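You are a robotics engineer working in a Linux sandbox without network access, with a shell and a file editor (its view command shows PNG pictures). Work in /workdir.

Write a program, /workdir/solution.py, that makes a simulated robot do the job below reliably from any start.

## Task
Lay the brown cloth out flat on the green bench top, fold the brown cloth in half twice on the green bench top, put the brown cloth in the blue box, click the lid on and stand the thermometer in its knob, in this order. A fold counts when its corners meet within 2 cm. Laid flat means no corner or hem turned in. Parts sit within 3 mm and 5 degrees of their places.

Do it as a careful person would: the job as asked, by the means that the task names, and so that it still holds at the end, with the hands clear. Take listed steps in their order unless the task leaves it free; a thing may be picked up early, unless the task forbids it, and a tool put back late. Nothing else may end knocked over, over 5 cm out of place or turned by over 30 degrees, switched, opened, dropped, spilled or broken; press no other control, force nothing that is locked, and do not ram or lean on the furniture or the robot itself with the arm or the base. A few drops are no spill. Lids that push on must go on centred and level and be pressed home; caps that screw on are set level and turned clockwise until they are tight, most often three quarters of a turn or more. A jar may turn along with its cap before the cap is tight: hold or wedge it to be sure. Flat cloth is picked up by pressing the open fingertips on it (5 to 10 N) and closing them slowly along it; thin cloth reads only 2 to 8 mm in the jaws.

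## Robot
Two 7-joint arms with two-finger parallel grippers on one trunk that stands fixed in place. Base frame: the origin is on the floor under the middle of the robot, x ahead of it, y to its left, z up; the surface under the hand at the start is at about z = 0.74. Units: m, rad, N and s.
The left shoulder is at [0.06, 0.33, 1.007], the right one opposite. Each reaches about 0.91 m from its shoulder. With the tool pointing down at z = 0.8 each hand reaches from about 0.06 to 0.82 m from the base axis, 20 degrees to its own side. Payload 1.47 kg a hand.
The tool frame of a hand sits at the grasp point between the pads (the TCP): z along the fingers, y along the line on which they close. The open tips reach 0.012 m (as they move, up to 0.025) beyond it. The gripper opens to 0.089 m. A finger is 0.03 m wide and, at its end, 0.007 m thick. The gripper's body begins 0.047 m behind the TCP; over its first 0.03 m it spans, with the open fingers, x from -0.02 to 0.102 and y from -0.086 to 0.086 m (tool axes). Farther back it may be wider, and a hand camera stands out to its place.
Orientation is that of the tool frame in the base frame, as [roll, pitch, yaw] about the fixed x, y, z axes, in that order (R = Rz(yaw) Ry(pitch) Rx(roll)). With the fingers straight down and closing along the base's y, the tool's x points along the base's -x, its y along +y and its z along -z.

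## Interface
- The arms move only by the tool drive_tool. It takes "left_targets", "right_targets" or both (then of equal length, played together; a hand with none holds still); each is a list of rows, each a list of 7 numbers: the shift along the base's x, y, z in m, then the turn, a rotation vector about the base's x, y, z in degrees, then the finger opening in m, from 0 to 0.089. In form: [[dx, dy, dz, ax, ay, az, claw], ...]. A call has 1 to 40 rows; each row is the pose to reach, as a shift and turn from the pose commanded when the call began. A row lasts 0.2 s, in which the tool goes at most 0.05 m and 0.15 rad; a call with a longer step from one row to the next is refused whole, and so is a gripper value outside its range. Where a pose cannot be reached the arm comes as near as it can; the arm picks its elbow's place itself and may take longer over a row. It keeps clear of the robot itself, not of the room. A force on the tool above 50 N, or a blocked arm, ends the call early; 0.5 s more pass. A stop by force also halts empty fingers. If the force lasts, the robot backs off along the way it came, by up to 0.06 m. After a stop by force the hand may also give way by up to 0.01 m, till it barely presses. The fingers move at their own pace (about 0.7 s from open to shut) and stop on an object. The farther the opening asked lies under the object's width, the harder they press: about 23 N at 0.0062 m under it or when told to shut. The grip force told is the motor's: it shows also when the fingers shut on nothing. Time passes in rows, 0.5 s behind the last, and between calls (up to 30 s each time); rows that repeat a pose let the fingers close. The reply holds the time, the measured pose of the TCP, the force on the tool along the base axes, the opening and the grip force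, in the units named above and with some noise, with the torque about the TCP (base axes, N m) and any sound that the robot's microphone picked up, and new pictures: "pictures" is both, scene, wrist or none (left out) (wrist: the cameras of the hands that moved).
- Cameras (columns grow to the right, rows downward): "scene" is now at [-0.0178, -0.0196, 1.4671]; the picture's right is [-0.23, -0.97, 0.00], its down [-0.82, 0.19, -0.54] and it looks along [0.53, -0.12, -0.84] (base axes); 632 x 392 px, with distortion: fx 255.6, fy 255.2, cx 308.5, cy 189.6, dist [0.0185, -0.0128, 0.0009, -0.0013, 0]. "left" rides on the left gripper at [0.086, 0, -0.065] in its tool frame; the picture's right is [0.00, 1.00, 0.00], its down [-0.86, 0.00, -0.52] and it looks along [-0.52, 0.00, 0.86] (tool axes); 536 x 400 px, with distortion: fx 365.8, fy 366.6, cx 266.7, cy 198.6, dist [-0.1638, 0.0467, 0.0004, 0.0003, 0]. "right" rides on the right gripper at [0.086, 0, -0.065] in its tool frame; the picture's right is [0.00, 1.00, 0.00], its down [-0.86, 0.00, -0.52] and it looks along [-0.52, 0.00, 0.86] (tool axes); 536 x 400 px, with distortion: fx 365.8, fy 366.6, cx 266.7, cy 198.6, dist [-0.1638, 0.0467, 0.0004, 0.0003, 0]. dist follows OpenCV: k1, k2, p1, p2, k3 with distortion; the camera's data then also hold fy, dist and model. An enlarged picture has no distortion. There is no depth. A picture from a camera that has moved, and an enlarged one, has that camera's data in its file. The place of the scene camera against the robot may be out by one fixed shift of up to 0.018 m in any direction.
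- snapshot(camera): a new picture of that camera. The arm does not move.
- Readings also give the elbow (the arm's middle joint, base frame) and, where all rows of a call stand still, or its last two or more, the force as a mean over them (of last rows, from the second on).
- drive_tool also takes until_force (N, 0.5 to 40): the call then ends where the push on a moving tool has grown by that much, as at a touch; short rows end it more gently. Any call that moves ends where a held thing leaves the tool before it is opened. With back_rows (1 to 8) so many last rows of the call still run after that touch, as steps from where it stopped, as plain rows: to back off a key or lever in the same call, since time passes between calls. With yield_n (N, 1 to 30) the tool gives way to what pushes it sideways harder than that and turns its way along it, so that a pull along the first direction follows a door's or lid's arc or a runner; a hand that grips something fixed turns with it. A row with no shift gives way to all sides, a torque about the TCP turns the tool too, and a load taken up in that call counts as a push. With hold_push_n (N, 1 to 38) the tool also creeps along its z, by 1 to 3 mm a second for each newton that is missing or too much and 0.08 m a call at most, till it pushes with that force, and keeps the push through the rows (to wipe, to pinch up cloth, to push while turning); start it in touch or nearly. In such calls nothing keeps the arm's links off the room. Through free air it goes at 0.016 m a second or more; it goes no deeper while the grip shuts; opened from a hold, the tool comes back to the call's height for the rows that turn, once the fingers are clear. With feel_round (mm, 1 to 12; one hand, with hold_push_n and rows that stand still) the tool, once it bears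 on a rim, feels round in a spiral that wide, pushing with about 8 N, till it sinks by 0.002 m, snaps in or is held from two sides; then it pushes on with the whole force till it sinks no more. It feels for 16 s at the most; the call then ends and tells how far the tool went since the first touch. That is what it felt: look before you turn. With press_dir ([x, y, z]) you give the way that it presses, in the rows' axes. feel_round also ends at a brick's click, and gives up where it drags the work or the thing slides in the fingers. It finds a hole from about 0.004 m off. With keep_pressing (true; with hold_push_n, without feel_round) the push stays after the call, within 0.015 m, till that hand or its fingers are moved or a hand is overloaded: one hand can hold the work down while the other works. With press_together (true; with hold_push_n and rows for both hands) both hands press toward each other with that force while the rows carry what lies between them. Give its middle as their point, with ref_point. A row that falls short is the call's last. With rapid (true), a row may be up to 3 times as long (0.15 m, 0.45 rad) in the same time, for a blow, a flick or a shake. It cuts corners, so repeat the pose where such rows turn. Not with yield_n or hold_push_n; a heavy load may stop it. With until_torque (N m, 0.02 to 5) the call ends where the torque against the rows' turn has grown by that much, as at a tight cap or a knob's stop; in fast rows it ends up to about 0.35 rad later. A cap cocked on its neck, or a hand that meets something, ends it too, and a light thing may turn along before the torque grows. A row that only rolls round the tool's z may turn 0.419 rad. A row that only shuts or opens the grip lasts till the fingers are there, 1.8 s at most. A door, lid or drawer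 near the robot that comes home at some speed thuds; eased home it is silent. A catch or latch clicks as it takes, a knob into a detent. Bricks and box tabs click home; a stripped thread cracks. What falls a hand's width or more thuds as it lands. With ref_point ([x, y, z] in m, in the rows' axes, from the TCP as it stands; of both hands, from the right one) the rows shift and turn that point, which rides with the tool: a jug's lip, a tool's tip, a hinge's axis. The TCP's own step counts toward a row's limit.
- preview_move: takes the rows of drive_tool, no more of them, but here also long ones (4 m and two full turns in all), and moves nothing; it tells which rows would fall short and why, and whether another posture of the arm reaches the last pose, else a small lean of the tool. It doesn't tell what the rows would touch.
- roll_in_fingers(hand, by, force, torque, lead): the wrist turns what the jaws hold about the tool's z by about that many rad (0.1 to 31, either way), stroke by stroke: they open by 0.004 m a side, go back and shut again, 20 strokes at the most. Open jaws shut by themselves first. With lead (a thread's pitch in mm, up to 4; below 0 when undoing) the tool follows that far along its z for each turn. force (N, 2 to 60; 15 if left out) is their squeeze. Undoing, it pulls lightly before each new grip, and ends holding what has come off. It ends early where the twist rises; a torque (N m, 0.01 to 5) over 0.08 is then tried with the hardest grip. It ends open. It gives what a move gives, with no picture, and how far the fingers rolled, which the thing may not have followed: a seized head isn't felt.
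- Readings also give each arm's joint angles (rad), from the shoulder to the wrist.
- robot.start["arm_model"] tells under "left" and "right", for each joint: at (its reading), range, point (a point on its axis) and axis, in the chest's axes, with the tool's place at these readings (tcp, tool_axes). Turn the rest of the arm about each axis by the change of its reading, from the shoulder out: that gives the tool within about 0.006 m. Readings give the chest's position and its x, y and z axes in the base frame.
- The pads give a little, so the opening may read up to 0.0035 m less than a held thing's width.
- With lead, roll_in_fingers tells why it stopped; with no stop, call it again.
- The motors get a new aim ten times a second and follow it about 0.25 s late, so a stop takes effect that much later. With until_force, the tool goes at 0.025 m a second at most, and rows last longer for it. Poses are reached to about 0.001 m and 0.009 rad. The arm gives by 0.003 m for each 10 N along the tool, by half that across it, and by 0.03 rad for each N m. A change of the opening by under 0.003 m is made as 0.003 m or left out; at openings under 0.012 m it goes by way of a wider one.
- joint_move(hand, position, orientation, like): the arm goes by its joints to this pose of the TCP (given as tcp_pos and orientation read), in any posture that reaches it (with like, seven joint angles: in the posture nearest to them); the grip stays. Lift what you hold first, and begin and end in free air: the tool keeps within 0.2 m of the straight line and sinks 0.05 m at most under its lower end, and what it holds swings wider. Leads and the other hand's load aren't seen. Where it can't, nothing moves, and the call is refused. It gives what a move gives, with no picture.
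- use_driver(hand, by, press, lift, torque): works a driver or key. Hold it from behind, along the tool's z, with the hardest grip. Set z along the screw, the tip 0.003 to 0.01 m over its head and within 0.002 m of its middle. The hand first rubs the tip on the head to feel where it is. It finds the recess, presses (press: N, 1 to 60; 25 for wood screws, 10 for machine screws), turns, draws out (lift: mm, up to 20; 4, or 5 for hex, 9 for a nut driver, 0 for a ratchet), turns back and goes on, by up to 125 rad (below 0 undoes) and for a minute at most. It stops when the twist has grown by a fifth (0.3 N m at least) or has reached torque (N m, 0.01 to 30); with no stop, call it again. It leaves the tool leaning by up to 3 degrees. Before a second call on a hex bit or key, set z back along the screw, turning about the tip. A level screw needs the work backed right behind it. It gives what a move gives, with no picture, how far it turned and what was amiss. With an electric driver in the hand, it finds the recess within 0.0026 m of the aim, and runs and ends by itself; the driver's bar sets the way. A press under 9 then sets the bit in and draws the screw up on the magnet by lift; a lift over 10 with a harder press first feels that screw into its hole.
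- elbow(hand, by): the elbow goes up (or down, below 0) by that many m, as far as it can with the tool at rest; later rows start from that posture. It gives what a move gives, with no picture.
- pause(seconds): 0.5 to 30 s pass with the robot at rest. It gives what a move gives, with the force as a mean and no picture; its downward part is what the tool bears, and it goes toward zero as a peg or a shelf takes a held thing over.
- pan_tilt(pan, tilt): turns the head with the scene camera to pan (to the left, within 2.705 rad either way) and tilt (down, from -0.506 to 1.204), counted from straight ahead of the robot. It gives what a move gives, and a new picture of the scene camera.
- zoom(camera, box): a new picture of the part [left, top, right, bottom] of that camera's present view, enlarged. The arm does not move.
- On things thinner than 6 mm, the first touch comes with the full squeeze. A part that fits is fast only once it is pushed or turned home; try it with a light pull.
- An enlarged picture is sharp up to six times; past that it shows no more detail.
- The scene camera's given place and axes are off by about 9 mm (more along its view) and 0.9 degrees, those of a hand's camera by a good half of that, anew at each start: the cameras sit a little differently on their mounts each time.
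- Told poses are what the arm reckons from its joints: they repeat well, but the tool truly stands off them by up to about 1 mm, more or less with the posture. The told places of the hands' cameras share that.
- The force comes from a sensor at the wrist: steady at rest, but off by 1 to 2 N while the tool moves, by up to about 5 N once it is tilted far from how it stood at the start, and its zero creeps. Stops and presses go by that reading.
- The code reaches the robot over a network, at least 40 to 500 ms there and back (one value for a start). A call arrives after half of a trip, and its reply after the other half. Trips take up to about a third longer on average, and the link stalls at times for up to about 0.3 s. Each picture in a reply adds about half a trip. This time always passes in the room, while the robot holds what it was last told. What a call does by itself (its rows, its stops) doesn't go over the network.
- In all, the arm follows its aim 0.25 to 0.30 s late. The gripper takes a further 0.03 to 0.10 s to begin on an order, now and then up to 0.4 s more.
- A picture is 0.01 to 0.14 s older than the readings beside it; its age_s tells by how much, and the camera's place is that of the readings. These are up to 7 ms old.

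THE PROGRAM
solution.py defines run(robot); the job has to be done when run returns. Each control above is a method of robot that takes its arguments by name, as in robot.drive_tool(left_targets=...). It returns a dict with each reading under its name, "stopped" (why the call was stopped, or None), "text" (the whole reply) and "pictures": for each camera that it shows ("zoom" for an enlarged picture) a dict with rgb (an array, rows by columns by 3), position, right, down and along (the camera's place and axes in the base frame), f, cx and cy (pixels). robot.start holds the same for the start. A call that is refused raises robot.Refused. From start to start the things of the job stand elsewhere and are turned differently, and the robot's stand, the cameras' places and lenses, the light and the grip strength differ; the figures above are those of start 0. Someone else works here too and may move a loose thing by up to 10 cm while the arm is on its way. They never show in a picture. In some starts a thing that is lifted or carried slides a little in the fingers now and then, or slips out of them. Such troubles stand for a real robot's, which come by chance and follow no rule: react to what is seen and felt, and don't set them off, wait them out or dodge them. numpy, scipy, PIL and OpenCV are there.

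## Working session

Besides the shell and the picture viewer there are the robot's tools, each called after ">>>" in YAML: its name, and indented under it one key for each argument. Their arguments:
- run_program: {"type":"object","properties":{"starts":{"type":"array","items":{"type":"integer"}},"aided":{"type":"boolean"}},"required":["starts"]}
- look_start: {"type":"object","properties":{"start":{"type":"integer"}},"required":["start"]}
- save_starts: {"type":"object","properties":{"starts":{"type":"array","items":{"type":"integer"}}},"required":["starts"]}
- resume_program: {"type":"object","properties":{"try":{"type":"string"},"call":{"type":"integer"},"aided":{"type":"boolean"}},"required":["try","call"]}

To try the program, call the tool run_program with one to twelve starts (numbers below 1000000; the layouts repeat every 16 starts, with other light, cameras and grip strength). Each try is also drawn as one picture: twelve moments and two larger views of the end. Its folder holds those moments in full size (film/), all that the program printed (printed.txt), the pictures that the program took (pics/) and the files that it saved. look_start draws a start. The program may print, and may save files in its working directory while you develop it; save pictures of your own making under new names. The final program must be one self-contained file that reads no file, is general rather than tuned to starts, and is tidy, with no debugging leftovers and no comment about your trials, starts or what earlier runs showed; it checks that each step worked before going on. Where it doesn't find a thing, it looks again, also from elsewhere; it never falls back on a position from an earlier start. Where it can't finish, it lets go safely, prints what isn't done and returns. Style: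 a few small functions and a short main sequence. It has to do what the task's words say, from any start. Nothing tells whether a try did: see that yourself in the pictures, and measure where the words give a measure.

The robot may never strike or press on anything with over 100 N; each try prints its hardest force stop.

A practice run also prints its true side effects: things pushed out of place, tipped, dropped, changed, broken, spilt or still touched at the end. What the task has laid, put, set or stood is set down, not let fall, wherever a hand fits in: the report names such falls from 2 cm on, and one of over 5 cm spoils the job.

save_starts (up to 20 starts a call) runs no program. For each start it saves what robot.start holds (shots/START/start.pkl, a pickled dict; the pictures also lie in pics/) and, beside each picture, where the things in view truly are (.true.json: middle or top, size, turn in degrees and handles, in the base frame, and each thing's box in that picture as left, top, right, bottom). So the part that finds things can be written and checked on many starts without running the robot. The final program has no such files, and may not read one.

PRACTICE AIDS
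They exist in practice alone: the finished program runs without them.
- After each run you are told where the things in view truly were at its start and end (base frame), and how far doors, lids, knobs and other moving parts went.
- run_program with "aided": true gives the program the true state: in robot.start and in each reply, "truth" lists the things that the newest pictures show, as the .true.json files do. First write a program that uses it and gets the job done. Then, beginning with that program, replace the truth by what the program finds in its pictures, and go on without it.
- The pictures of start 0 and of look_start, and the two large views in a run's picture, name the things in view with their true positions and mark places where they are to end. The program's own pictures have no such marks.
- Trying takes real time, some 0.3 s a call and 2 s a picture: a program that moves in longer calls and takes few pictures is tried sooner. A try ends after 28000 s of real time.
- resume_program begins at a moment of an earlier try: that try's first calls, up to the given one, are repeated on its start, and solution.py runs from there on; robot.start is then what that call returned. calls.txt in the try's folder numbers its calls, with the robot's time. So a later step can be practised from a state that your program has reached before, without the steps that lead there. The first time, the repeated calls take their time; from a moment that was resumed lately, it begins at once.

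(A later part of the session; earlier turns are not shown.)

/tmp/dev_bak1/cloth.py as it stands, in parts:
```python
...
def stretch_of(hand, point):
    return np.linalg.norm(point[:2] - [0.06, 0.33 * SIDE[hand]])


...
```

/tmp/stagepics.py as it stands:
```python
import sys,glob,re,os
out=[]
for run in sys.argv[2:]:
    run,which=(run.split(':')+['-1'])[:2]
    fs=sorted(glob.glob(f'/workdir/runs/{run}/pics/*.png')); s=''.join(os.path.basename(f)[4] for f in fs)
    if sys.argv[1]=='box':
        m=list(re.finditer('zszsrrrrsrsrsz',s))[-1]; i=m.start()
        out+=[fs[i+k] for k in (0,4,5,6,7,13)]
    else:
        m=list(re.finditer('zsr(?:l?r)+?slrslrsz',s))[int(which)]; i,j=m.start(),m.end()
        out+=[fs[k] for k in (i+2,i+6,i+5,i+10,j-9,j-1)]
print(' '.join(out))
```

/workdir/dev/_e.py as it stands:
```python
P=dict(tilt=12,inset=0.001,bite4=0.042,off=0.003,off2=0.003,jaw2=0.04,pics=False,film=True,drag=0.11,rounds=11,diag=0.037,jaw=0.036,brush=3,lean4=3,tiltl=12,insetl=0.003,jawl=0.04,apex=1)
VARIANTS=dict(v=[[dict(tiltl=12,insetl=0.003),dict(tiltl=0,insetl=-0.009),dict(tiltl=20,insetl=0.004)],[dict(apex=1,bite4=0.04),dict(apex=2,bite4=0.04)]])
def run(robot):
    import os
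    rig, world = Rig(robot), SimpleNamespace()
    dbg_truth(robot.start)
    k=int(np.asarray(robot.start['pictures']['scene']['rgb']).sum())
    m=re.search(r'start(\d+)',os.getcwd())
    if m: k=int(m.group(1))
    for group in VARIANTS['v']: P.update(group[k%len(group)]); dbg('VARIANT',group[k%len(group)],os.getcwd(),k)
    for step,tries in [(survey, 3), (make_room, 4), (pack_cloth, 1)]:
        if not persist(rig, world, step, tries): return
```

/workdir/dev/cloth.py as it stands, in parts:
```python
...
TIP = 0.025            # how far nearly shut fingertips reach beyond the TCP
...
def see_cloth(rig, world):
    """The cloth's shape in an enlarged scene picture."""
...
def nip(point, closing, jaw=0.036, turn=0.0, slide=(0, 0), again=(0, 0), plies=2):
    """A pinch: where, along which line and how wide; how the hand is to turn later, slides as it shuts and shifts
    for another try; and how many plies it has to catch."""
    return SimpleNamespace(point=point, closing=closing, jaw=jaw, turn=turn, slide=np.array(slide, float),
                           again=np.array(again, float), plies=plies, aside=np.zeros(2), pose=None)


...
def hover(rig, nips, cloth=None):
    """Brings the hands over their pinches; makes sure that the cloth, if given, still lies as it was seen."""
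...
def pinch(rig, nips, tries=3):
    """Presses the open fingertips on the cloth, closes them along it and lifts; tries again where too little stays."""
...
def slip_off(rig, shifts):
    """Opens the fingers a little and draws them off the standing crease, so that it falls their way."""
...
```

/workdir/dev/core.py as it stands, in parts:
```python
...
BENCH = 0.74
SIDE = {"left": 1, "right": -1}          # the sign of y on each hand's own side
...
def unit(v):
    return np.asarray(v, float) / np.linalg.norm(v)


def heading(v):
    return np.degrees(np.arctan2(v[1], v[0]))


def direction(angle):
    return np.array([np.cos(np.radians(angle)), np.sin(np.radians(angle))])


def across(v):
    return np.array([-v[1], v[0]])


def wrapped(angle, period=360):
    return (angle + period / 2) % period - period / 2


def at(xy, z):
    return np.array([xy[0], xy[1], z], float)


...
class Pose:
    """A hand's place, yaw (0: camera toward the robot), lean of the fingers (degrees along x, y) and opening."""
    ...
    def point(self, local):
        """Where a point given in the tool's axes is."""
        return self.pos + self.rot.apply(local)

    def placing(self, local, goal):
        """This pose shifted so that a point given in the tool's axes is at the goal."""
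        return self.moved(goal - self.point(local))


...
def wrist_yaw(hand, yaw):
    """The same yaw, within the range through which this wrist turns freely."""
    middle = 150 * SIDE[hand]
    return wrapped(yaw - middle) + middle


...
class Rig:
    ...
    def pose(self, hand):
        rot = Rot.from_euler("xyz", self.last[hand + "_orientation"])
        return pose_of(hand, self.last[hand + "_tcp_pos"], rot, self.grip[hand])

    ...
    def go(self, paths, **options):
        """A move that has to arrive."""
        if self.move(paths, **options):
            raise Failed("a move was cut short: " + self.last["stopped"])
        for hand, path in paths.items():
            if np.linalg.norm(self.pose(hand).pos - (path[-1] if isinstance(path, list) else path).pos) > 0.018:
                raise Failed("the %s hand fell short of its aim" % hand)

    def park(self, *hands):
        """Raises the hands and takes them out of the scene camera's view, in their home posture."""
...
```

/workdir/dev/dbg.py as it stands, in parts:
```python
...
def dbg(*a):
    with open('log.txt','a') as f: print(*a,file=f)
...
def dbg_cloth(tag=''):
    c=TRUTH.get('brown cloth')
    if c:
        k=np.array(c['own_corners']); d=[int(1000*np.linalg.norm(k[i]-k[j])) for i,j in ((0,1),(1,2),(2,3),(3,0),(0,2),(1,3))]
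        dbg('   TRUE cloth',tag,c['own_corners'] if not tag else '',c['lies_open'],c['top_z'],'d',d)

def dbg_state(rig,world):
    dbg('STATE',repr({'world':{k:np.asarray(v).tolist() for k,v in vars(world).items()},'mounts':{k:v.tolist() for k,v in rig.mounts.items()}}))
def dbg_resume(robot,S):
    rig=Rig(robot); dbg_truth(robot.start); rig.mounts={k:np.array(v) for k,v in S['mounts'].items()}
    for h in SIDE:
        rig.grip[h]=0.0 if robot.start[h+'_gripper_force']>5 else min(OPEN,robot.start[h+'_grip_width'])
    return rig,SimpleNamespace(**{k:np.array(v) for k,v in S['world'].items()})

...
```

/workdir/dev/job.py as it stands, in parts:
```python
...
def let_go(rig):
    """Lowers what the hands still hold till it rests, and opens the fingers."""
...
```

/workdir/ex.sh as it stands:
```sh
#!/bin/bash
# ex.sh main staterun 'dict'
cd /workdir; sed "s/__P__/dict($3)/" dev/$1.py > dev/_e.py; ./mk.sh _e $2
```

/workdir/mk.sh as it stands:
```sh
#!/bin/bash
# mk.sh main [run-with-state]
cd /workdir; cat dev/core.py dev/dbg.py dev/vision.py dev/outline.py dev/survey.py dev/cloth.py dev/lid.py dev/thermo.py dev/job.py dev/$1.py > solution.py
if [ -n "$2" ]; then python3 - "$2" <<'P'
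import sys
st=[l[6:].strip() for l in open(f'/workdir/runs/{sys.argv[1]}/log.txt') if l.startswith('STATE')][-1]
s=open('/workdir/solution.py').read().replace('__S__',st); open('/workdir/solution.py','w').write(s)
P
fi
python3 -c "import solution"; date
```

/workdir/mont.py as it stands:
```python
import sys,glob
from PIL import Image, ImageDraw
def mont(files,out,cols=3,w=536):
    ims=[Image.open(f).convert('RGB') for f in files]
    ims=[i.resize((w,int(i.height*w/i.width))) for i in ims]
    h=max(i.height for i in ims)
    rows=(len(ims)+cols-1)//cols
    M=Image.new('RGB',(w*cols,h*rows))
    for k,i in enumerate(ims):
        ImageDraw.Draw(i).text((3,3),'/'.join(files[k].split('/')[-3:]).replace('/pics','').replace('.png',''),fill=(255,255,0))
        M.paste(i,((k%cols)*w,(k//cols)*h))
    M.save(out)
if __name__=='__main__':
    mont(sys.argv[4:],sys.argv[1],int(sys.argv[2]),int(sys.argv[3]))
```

View /workdir/pics/a.png

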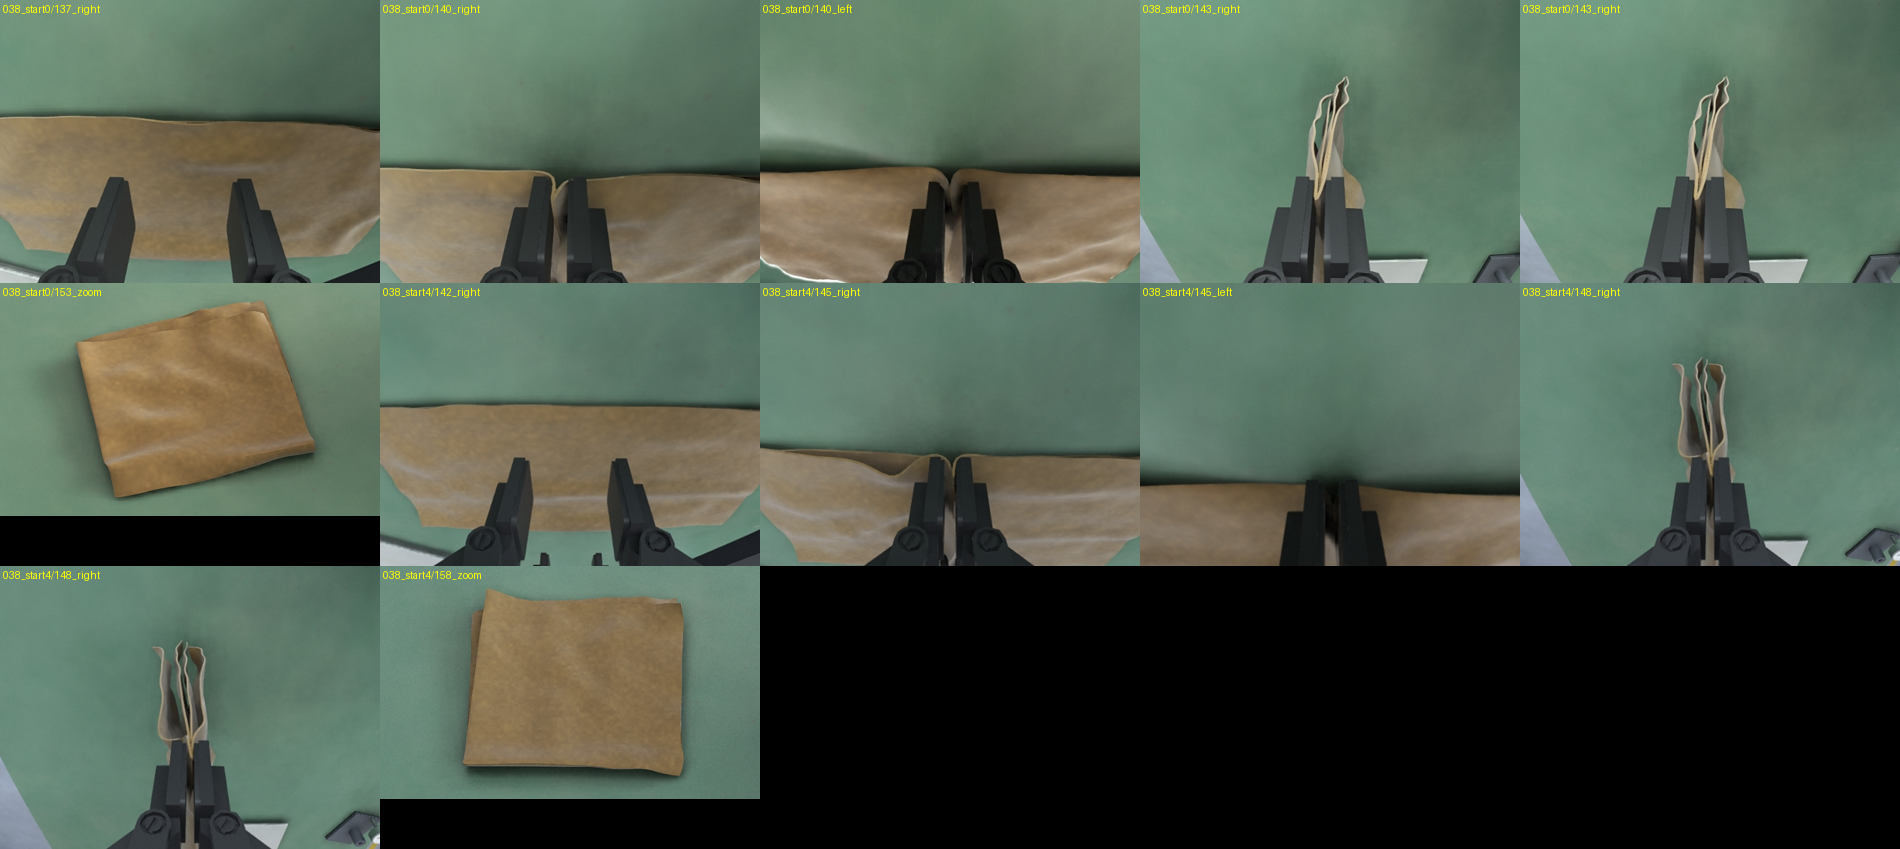

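```bash
cd /workdir && python3 mont.py pics/a.png 6 320 $(python3 /tmp/stagepics.py box 037_start11 037_start5 037_start6 037_start10) && echo ok; grep -n "box_cloth" runs/037_start11/log.txt | cut -c1-220
```

```text
ok
248:[174] go<hover<box_cloth  t=378.9 | r [0.494, 0.0366, 0.8089] y-89 l[3, 0] F[0.6, -0.4, -0.3] w0.0532
249:[175] look<hover<box_cloth snapshot t=378.9 taken
252:[176] go<pinch<box_cloth  t=380.6 | r [0.4917, 0.0348, 0.7713] y-89 l[3, 0] F[0.0, -0.7, -0.6] w0.0532
253:[177] press<pinch<box_cloth  t=382.6 | r [0.4933, 0.0349, 0.7638] y-89 l[3, 0] F[-2.0, -2.1, 7.8] w0.054
254:[178] press<pinch<box_cloth  t=386.0 | r [0.5205, 0.0362, 0.7675] y-89 l[3, 0] F[-2.7, -0.8, 8.0] w0.0036
255:[179] pinch<box_cloth<pack_cloth  t=387.3 | r [0.519, 0.0346, 0.7819] y-89 l[3, 0] F[-0.2, -0.5, -0.7] w0.0036
257:[181] go<through<box_cloth  t=396.8 | r [0.57, -0.3793, 0.8352] y0 l[0, 0] F[0.0, -0.3, -0.8] w0.0036
258:[182] go<slip_off<box_cloth  t=398.4 | r [0.5699, -0.3792, 0.8352] y-0 l[0, 0] F[-0.1, -0.4, -0.8] w0.0176
259:[183] go<slip_off<box_cloth  t=400.5 | r [0.5696, -0.3919, 0.8957] y-0 l[0, 0] F[-0.4, -0.3, -0.8] w0.0176
```

View /workdir/pics/a.png

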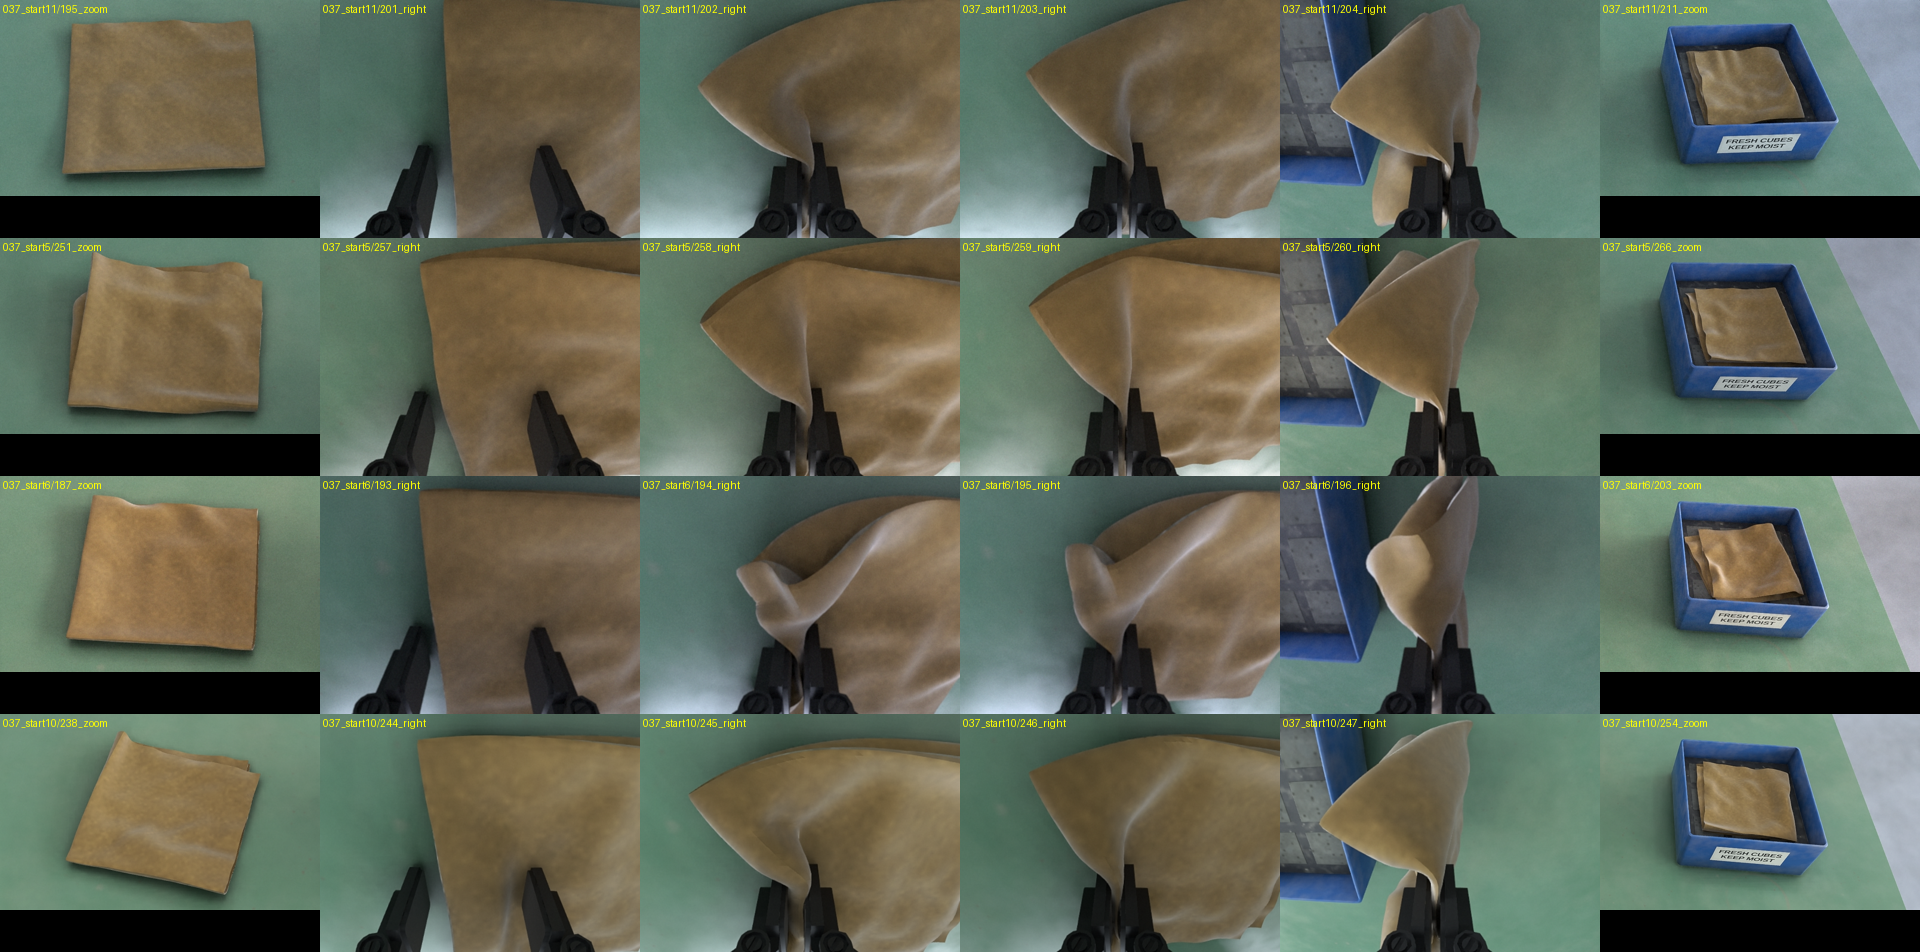

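```bash
cd /workdir && mkdir -p /tmp/dev_bak6 && cp dev/*.py /tmp/dev_bak6/ && sed -n 138,147p runs/038_start6/log.txt | cut -c1-400; cat > dev/fold.py <<'E'


def scoop(hand, edge, inward, outward, bite):
    """A grip on an edge: one finger holds the cloth down, the other pushes the edge till it stands up between them."""
    jaw = bite + 0.012
    n = nip(edge + (bite - jaw / 2) * inward, inward, jaw, slide=jaw / 2 * inward, plies=1)
    yaw = wrist_yaw(hand, min(heading(inward) + np.array([90, -90]), key=lambda a: direction(a) @ outward))
    n.pose = Pose([0, 0, 0], yaw, P["slean"] * inward, jaw).placing([0, 0, TIP], at(n.point, BENCH + 0.001))
    return n


def fold_over(rig, world, cloth, toward, left_side):
    """Takes both corners of the side that faces away from `toward` and lays them on the opposite ones."""
    corners, bite = cloth.corners, P["bite"]
    middles = (corners + np.roll(corners, -1, 0)) / 2
    k = np.argmin((middles - cloth.middle) @ toward / np.linalg.norm(middles - cloth.middle, axis=1))
    ends = sorted([(corners[k], corners[k - 1]), (corners[k - 3], corners[k - 2])], key=lambda e: -e[0] @ left_side)
    side, goal_side = (unit(ends[0][i] - ends[1][i]) for i in (0, 1))
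    inward = across(side) * np.sign(across(side) @ toward)
    way = across(goal_side) * np.sign(across(goal_side) @ toward)
    nips = {h: scoop(h, start - P["edge"] * SIDE[h] * side, inward, SIDE[h] * side, bite) for h, (start, _) in zip(SIDE, ends)}
    dbg("   FOLD", {h: n.point for h, n in nips.items()}, [stretch_of(h, n.point) for h, n in nips.items()])  #DBG
    hover(rig, nips, cloth)
    pinch(rig, nips, tries=1)
    dbg_cloth()  #DBG
    begin = {h: rig.pose(h) for h in SIDE}
    tips = {h: p.point([0, 0, TIP])[:2] for h, p in begin.items()}
    half = np.linalg.norm(tips["left"] - tips["right"]) / 2
    goal = (ends[0][1] + ends[1][1]) / 2 - (bite + P["short"]) * way
    turn = wrapped(heading(way) - heading(inward))

    def poses(part, rise):
        steps = {}
        for h in SIDE:
            tip = at(tips[h] + part * (goal + SIDE[h] * half * goal_side - tips[h]), BENCH + rise)
            steps[h] = Pose(tip, begin[h].yaw + part * turn, -P["flean"] * part ** 2 * way, 0.0).placing([0, 0, TIP], tip)
        return steps

    top = P["top"]
    for part in ([(0.12, 0.035), (0.4, top), (0.6, top)], [(0.9, 0.03), (1, P["low"])]):
        path = [poses(*p) for p in part]
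        rig.go({h: [p[h] for p in path] for h in SIDE}, step=0.015, pictures="both" if P.get("pics") else "none")
        dbg_cloth()  #DBG
    slip_off(rig, {h: (bite + 0.005) * way for h in SIDE})
E
sed -i 's#dev/cloth.py dev/lid.py#dev/cloth.py dev/fold.py dev/lid.py#' mk.sh
cat > dev/e16.py <<'E'

P=dict(tilt=12,inset=0.001,bite4=0.042,off=0.003,off2=0.0,jaw2=0.04,film=True,pics=True,drag=0.11,rounds=4,diag=0.037,jaw=0.036,brush=3,
       bite=0.028,slean=2,edge=0.016,short=0.003,flean=30,top=0.08,low=0.008,toward=210,left=120)
P.update(__P__)
def run(robot):
    rig,world=dbg_resume(robot,__S__)
    cloth=see_cloth(rig,world)
    try: fold_over(rig,world,cloth,direction(P['toward']),direction(P['left']))
    except Failed as e: dbg('FAILED',e); let_go(rig)
    rig.park(); see_cloth(rig,world); dbg_state(rig,world)
E
./ex.sh e16 038_start6 "toward=30"
```

```text
[90] go<slip_off<first_fold  t=169.7 | l [0.5858, 0.2443, 0.8316] y30 l[13, -21] F[0.1, 0.2, -0.1] w0.0182 | r [0.3337, 0.1001, 0.8301] y-150 l[13, -22] F[0.3, -0.1, 0.2] w0.0182
[91] park<pack_cloth<persist  t=174.1 | l [0.3501, 0.44, 1.0998] y90 l[0, 0] F[0.0, -0.1, -0.1] w0.0883 q[-0.8, -0.6, 0.3, 2.2, 0.2, 1.6, -2.1] | r [0.3512, -0.4395, 1.1001] y-90 l[0, 0] F[0.1, 0.0, 0.6] w0.089 q[1.0, -1.0, -0.7, 2.1, -0.6, 1.8, -1.2]
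[92] reset_posture<park<pack_cloth joint_move t=176.5 | l [0.3501, 0.4397, 1.1001] y90 l[0, 0] F[0.0, 0.1, 0.1] w0.0883 q[0.6, -0.7, -0.6, 2.1, -0.4, 1.6, -1.5]
[93] look<see_cloth<pack_cloth snapshot t=176.5 taken
[94] zoom<see_cloth<pack_cloth zoom t=176.5 3.14 times
   TRUE cloth  [[0.7, 0.101, 0.742], [0.424, -0.07, 0.746], [0.419, -0.072, 0.744], [0.693, 0.1, 0.741]] 0.51 0.755 d [324, 5, 323, 7, 329, 318]
   SEEN sides [0.1602 0.3319 0.159  0.3296] blunt 0.0108 dent 0.0094 bulge 0.0082 area 0.514
STAGE 1 real 340
STATE {'world': {'bench': [[0.2975005507469177, -0.5488308668136597], [1.0008463859558105, -0.550958514213562], [1.0044641494750977, 0.6449548006057739], [0.3011183738708496, 0.6470824480056763]], 'lid': [0.7385327146404652, 0.44252604160386383, -0.35647628958951705], 'box': [0.5202683445226675, -0.27447261926806216, -0.4072231024548428], 'stand': [0.3819533924252576, 0.37581423024182886, 89.67507
[95] go<hover<second_fold  t=183.8 | l [0.4844, 0.1394, 0.8072] y302 l[6, -10] F[0.0, 0.2, -0.1] w0.0413 | r [0.5574, 0.0231, 0.8073] y-238 l[-6, 10] F[0.3, 0.0, 0.4] w0.0387
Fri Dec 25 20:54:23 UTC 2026
```

>>> resume_program:
  try: "038_start6"
  call: 92
  aided: true

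```text
start 6: the program ran to its end; ended at 213 s after 17 calls; force stops 0; side effects: none; picture: runs/039_start6/film.png
truly, at the start (base frame, m): brown cloth middle [0.515, 0.082, 0.756], its own corners [[0.569, 0.121, 0.741], [0.618, 0.088, 0.752], [0.45, -0.022, 0.741], [0.506, 0.191, 0.742]], 33% lying open; green bench top top [0.65, 0.05, 0.74], turned -90.0 degrees; blue box top [0.52, -0.275, 0.798], turned -90.0 degrees; thermometer middle [0.492, 0.308, 0.76], turned 58.0 degrees; white lid middle [0.773, 0.264, 0.76], turned -107.0 degrees; blue box middle [0.52, -0.275, 0.791], turned -90.0 degrees; thermometer stand middle [0.38, 0.375, 0.758], turned -90.0 degrees
truly, at the end (base frame, m): brown cloth middle [0.562, 0.102, 0.746], its own corners [[0.698, 0.098, 0.742], [0.607, 0.051, 0.781], [0.592, 0.037, 0.776], [0.692, 0.099, 0.741]], 30% lying open; green bench top top [0.65, 0.05, 0.74], turned -90.0 degrees; blue box top [0.52, -0.275, 0.798], turned -90.0 degrees; thermometer middle [0.492, 0.308, 0.76], turned 58.0 degrees; white lid middle [0.734, 0.443, 0.76], turned -90.0 degrees; thermometer stand middle [0.38, 0.375, 0.758], turned -90.0 degrees; blue box middle [0.52, -0.275, 0.791], turned -90.0 degrees
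```

```bash
cd /workdir; R=$(ls runs | tail -1); grep -v STATE runs/$R/log.txt | cut -c1-260; python3 mont.py pics/a.png 5 380 $(ls runs/$R/pics/*.png | tail -22)
```

```text
[2] look<see_cloth snapshot t=176.5 taken
[3] zoom<see_cloth zoom t=176.5 3.14 times
   TRUE cloth  [[0.7, 0.101, 0.742], [0.424, -0.07, 0.746], [0.419, -0.072, 0.744], [0.693, 0.1, 0.741]] 0.51 0.755 d [324, 5, 323, 7, 329, 318]
   SEEN sides [0.1602 0.3318 0.1591 0.3296] blunt 0.0109 dent 0.0093 bulge 0.0084 area 0.514
   FOLD {'left': array([0.3502, 0.0534]), 'right': array([ 0.4171, -0.056 ])} [np.float64(0.400895810569427), np.float64(0.450134722619557)]
[4] go<hover<fold_over  t=184.3 | l [0.3492, 0.0529, 0.8053] y301 l[2, 1] F[-0.1, 0.0, -0.2] w0.0397 | r [0.4157, -0.0571, 0.8061] y-238 l[2, 1] F[0.3, -0.2, 0.5] w0.0397
[5] look<hover<fold_over snapshot t=184.3 taken
   stray 0
   TRUE cloth hover  0.51 0.755 d [324, 5, 323, 7, 329, 318]
[6] go<pinch<fold_over  t=185.8 | l [0.3495, 0.053, 0.772] y301 l[2, 1] F[0.3, 0.1, 0.0] w0.0397 | r [0.4163, -0.0564, 0.7707] y-239 l[1, 1] F[0.6, 0.1, 0.6] w0.0397
[7] press<pinch<fold_over  t=187.8 | l [0.3499, 0.0527, 0.7653] y301 l[2, 1] F[-1.9, 0.9, 7.4] w0.04 | r [0.4176, -0.0552, 0.765] y-239 l[2, 1] F[0.2, -0.6, 7.3] w0.04
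[8] press<pinch<fold_over  t=191.0 | l [0.3681, 0.0613, 0.7664] y301 l[2, 1] F[-0.7, -1.2, 6.6] w0.0026 | r [0.4339, -0.0441, 0.7669] y-239 l[2, 1] F[-1.1, 0.1, 7.3] w0.0029
[9] pinch<fold_over  t=192.3 | l [0.3666, 0.0634, 0.7824] y301 l[2, 1] F[1.3, -2.1, -0.5] w0.0026 | r [0.4326, -0.0449, 0.7828] y-239 l[1, 1] F[-1.4, 2.2, 0.4] w0.0026
   TRUE cloth  [[0.698, 0.098, 0.742], [0.438, -0.055, 0.777], [0.437, -0.053, 0.766], [0.692, 0.099, 0.741]] 0.47 0.777 d [303, 11, 297, 6, 302, 299]
[10] go<fold_over  t=195.7 | l [0.5114, 0.1499, 0.8441] y302 l[-9, -6] F[1.2, -2.0, -0.5] w0.0026 | r [0.578, 0.042, 0.8445] y-239 l[-9, -6] F[-1.4, 2.3, 0.7] w0.0026
   TRUE cloth  [[0.698, 0.098, 0.742], [0.583, 0.032, 0.839], [0.58, 0.032, 0.828], [0.692, 0.099, 0.741]] 0.31 0.839 d [164, 11, 156, 6, 160, 161]
[11] go<fold_over  t=197.3 | l [0.532, 0.1624, 0.8291] y302 l[-12, -8] F[1.2, -2.1, -0.3] w0.0026 | r [0.595, 0.0521, 0.832] y-238 l[-12, -8] F[-1.1, 2.3, 0.8] w0.0026 right hand SHORT: row 2 (row 2: the arm is stretched; short by 0.005 m and 0.017 rad)
FAILED the left hand fell short of its aim
[12] let_go  t=200.7 | l [0.5323, 0.1626, 0.7761] y302 l[-12, -8] F[1.3, -2.1, 0.6] w0.0026 | r [0.5947, 0.0523, 0.7754] y-238 l[-12, -8] F[-0.9, 2.1, 1.4] w0.0026 stopped in row 7 (left hand): FORCE
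[13] let_go  t=202.2 | l [0.5319, 0.163, 0.7763] y302 l[-12, -8] F[0.1, 0.1, 0.0] w0.0275 | r [0.5952, 0.0516, 0.7756] y-238 l[-12, -8] F[-0.3, 0.2, 0.4] w0.0275
[14] park  t=203.8 | l [0.5318, 0.1631, 0.8917] y302 l[-12, -8] F[0.0, 0.1, 0.0] w0.0275 q[0.1, 0.3, 0.2, 1.9, 0.1, 1.2, 2.3] | r [0.5934, 0.0501, 0.8528] y-238 l[-12, -7] F[0.1, 0.0, 0.2] w0.0275 q[0.6, 1.3, -0.1, 0.4, 0.1, 1.8, 1.6] right hand SHORT: row 3 (
[15] reset_posture<park joint_move t=208.8 | l [0.3498, 0.4398, 1.1] y90 l[0, 0] F[0.2, -0.5, -0.1] w0.0275 q[0.6, -0.7, -0.6, 2.1, -0.4, 1.6, -1.5]
[16] reset_posture<park joint_move t=213.1 | r [0.3503, -0.44, 1.1002] y-90 l[0, 0] F[0.3, 0.0, 0.4] w0.0275 q[0.6, -0.7, -0.6, 2.1, -0.4, 1.6, -1.5]
[17] look<see_cloth snapshot t=213.1 taken
[18] zoom<see_cloth zoom t=213.1 5.05 times
   TRUE cloth  [[0.698, 0.098, 0.742], [0.607, 0.051, 0.781], [0.592, 0.037, 0.776], [0.692, 0.099, 0.741]] 0.3 0.781 d [109, 21, 122, 6, 126, 105]
   SEEN sides [0.1973 0.1575 0.1853 0.1705] blunt 0.0088 dent 0.0071 bulge 0.0101 area 0.305
```

View /workdir/pics/a.png

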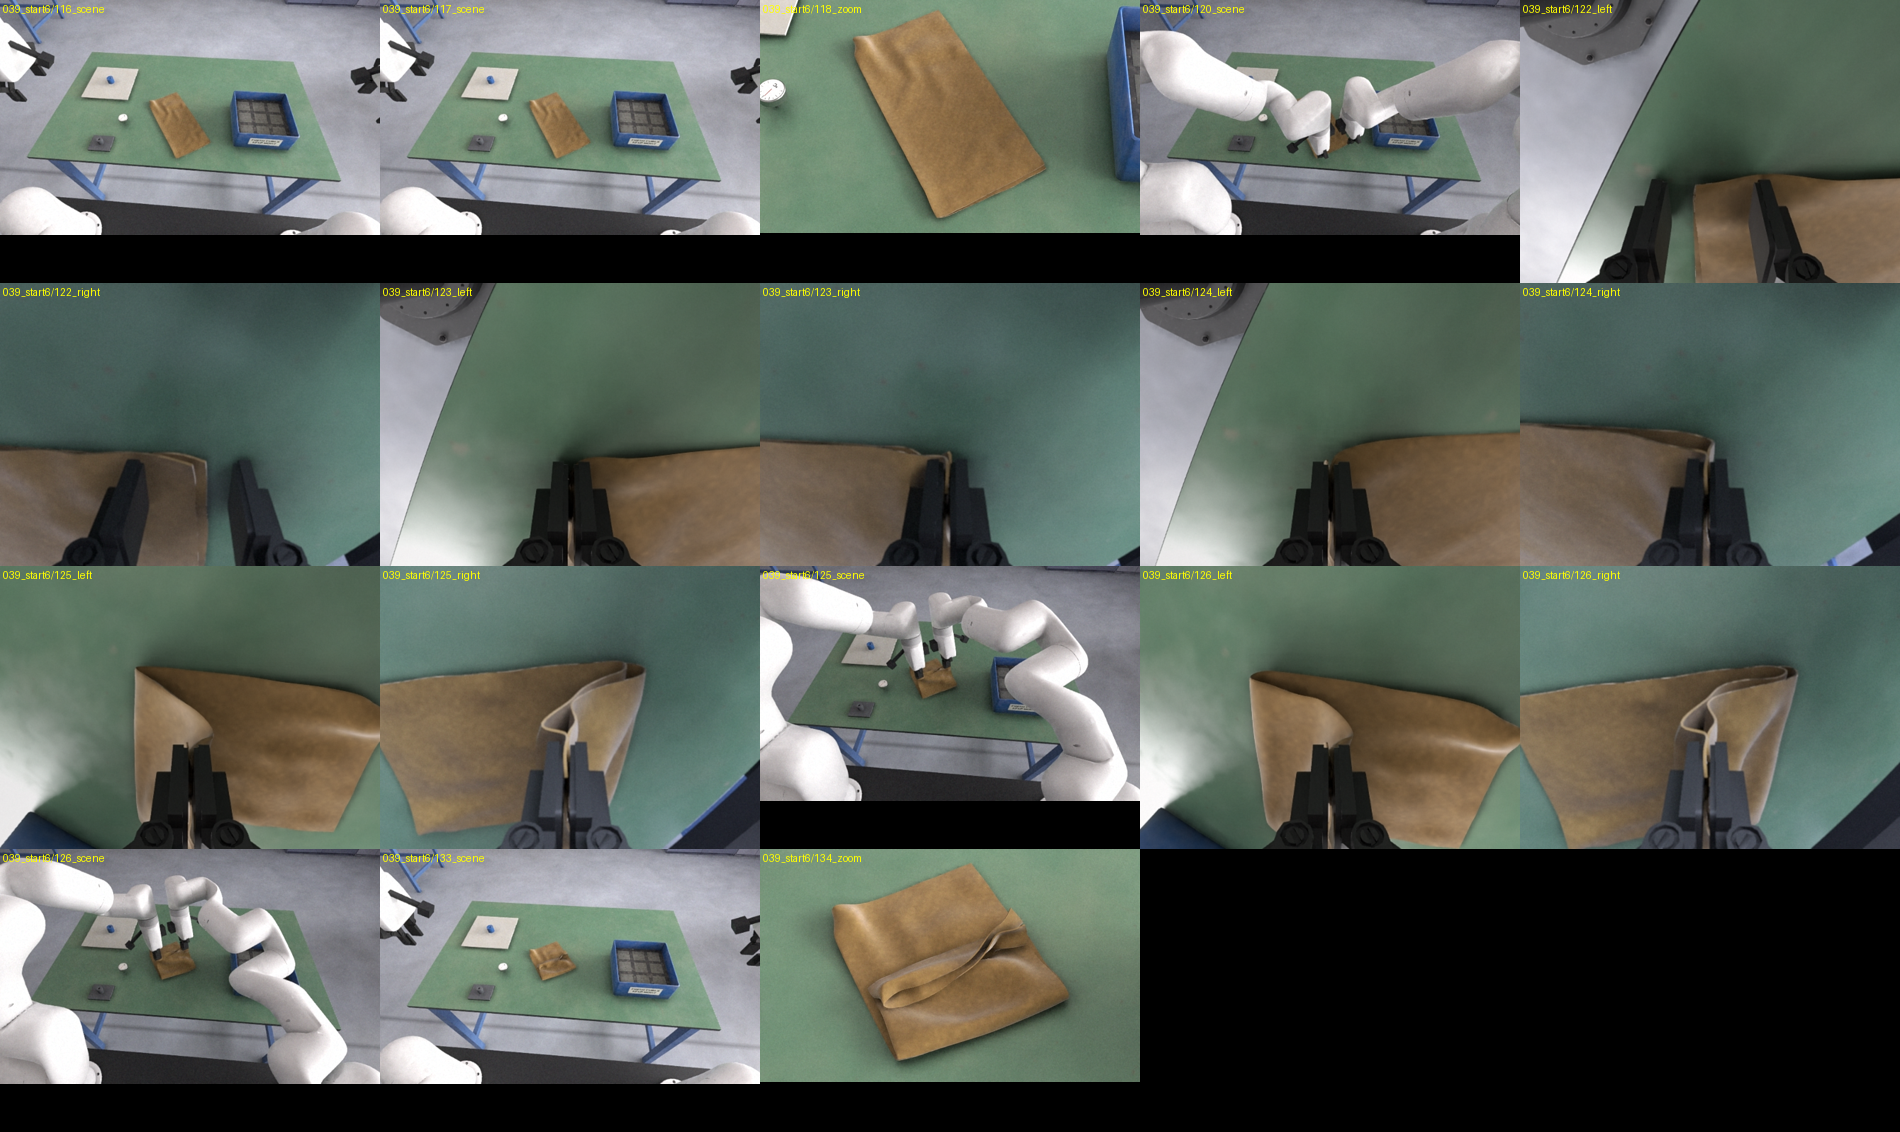

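```bash
cd /workdir && cat > dev/fold.py <<'E'


def scoop(hand, edge, inward, camera, bite):
    """A grip on an edge: one finger holds the cloth down, the other pushes the edge till it stands up between them."""
    jaw = bite + 0.012
    n = nip(edge + (bite - jaw / 2) * inward, inward, jaw, slide=jaw / 2 * inward, plies=1)
    yaw = wrist_yaw(hand, min(heading(inward) + np.array([90, -90]), key=lambda a: direction(a) @ camera))
    n.pose = Pose([0, 0, 0], yaw, P["slean"] * inward, jaw).placing([0, 0, TIP], at(n.point, BENCH + 0.001))
    return n


def fold_over(rig, world, cloth, toward, left_side):
    """Takes both corners of the side that faces away from `toward` and lays them on the opposite ones."""
    corners, bite = cloth.corners, P["bite"]
    middles = (corners + np.roll(corners, -1, 0)) / 2
    k = np.argmin((middles - cloth.middle) @ toward / np.linalg.norm(middles - cloth.middle, axis=1))
    ends = sorted([(corners[k], corners[k - 1]), (corners[k - 3], corners[k - 2])], key=lambda e: -e[0] @ left_side)
    side, goal_side = (unit(ends[0][i] - ends[1][i]) for i in (0, 1))
    inward = across(side) * np.sign(across(side) @ toward)
    way = across(goal_side) * np.sign(across(goal_side) @ toward)
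    close = 1 if np.linalg.norm(ends[0][0] - ends[1][0]) < 0.25 else -1
    nips = {h: scoop(h, start - P["edge"] * SIDE[h] * side, inward, close * SIDE[h] * side, bite) for h, (start, _) in zip(SIDE, ends)}
    dbg("   FOLD", {h: n.point for h, n in nips.items()}, [stretch_of(h, n.point) for h, n in nips.items()])  #DBG
    hover(rig, nips, cloth)
    pinch(rig, nips, tries=1)
    dbg_cloth()  #DBG
    begin = {h: rig.pose(h) for h in SIDE}
    tips = {h: p.point([0, 0, TIP])[:2] for h, p in begin.items()}
    half = np.linalg.norm(tips["left"] - tips["right"]) / 2
    goal = (ends[0][1] + ends[1][1]) / 2 - (bite + P["short"]) * way
    turn = wrapped(heading(way) - heading(inward))

    def poses(part, rise):
        steps = {}
        for h in SIDE:
            tip = at(tips[h] + part * (goal + SIDE[h] * half * goal_side - tips[h]), BENCH + rise)
            steps[h] = Pose(tip, begin[h].yaw + part * turn, -lean * part ** 2 * way, 0.0).placing([0, 0, TIP], tip)
        return steps

    top, lean = P["top"], P["flean"][close > 0]
    for part in ([(0.12, 0.035), (0.4, top), (0.6, top)], [(0.9, 0.03), (1, P["low"])]):
        path = [poses(*p) for p in part]
        rig.go({h: [p[h] for p in path] for h in SIDE}, step=0.015, pictures="wrist" if P.get("pics") else "none")
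        dbg_cloth()  #DBG
    slip_off(rig, {h: (bite + 0.005) * way for h in SIDE})
E
cat > dev/e16.py <<'E'

P=dict(tilt=12,inset=0.001,bite4=0.042,off=0.003,off2=0.0,jaw2=0.04,film=True,pics=True,drag=0.11,rounds=4,diag=0.037,jaw=0.036,brush=3,
       bite=0.028,slean=2,edge=0.016,short=0.0,flean=(25,0),top=0.08,low=0.008,folds=[(180,90),(90,0)])
P.update(__P__)
def run(robot):
    rig,world=dbg_resume(robot,__S__)
    cloth=see_cloth(rig,world)
    for toward,left in P['folds']:
        try: fold_over(rig,world,cloth,direction(toward),direction(left))
        except Failed as e: dbg('FAILED',e); let_go(rig)
        rig.park(); cloth=see_cloth(rig,world); dbg_state(rig,world)
E
sed -n 117,123p runs/038_start6/log.txt | cut -c1-200; ./ex.sh e16 038_start6 ""
```

```text
[76] press<drag_out<pack_cloth  t=135.2 | l [0.6758, 0.239, 0.7665] y50 l[0, 0] F[-1.3, -0.6, 6.0] w0.0122
[77] park<pack_cloth<persist  t=138.5 | l [0.3489, 0.4411, 1.0962] y90 l[0, 0] F[-0.9, 0.3, 0.4] w0.089 q[0.9, -0.9, -0.7, 2.1, -0.6, 1.7, -1.3] | r [0.35, -0.4402, 1.0998] y-90 l[0, 0] F[0.3, -0.2, 0
[78] look<see_cloth<pack_cloth snapshot t=138.5 taken
[79] zoom<see_cloth<pack_cloth zoom t=138.5 3.51 times
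   TRUE cloth  [[0.691, 0.261, 0.741], [0.71, -0.064, 0.743], [0.392, -0.089, 0.741], [0.369, 0.227, 0.75]] 0.98 0.75 d [325, 318, 316, 323, 460, 448]
   SEEN sides [0.3208 0.3252 0.324  0.3199] blunt 0.0057 dent 0.0050 bulge 0.0044 area 1.015
STAGE 0 real 247
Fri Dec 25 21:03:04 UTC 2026
```

>>> resume_program:
  try: "038_start6"
  call: 77
  aided: true

```text
start 6: the program ran to its end; ended at 201 s after 30 calls; force stops 0; side effects: none; picture: runs/040_start6/film.png
truly, at the start (base frame, m): brown cloth middle [0.515, 0.082, 0.756], its own corners [[0.569, 0.121, 0.741], [0.618, 0.088, 0.752], [0.45, -0.022, 0.741], [0.506, 0.191, 0.742]], 33% lying open; green bench top top [0.65, 0.05, 0.74], turned -90.0 degrees; blue box top [0.52, -0.275, 0.798], turned -90.0 degrees; thermometer middle [0.492, 0.308, 0.76], turned 58.0 degrees; white lid middle [0.773, 0.264, 0.76], turned -107.0 degrees; blue box middle [0.52, -0.275, 0.791], turned -90.0 degrees; thermometer stand middle [0.38, 0.375, 0.758], turned -90.0 degrees
truly, at the end (base frame, m): brown cloth middle [0.457, 0.156, 0.744], its own corners [[0.392, 0.233, 0.747], [0.397, 0.231, 0.747], [0.365, 0.223, 0.757], [0.363, 0.23, 0.748]], 28% lying open; green bench top top [0.65, 0.05, 0.74], turned -90.0 degrees; blue box top [0.52, -0.275, 0.798], turned -90.0 degrees; thermometer middle [0.492, 0.308, 0.76], turned 58.0 degrees; white lid middle [0.734, 0.443, 0.76], turned -90.0 degrees; thermometer stand middle [0.38, 0.375, 0.758], turned -90.0 degrees; blue box middle [0.52, -0.275, 0.791], turned -90.0 degrees
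```

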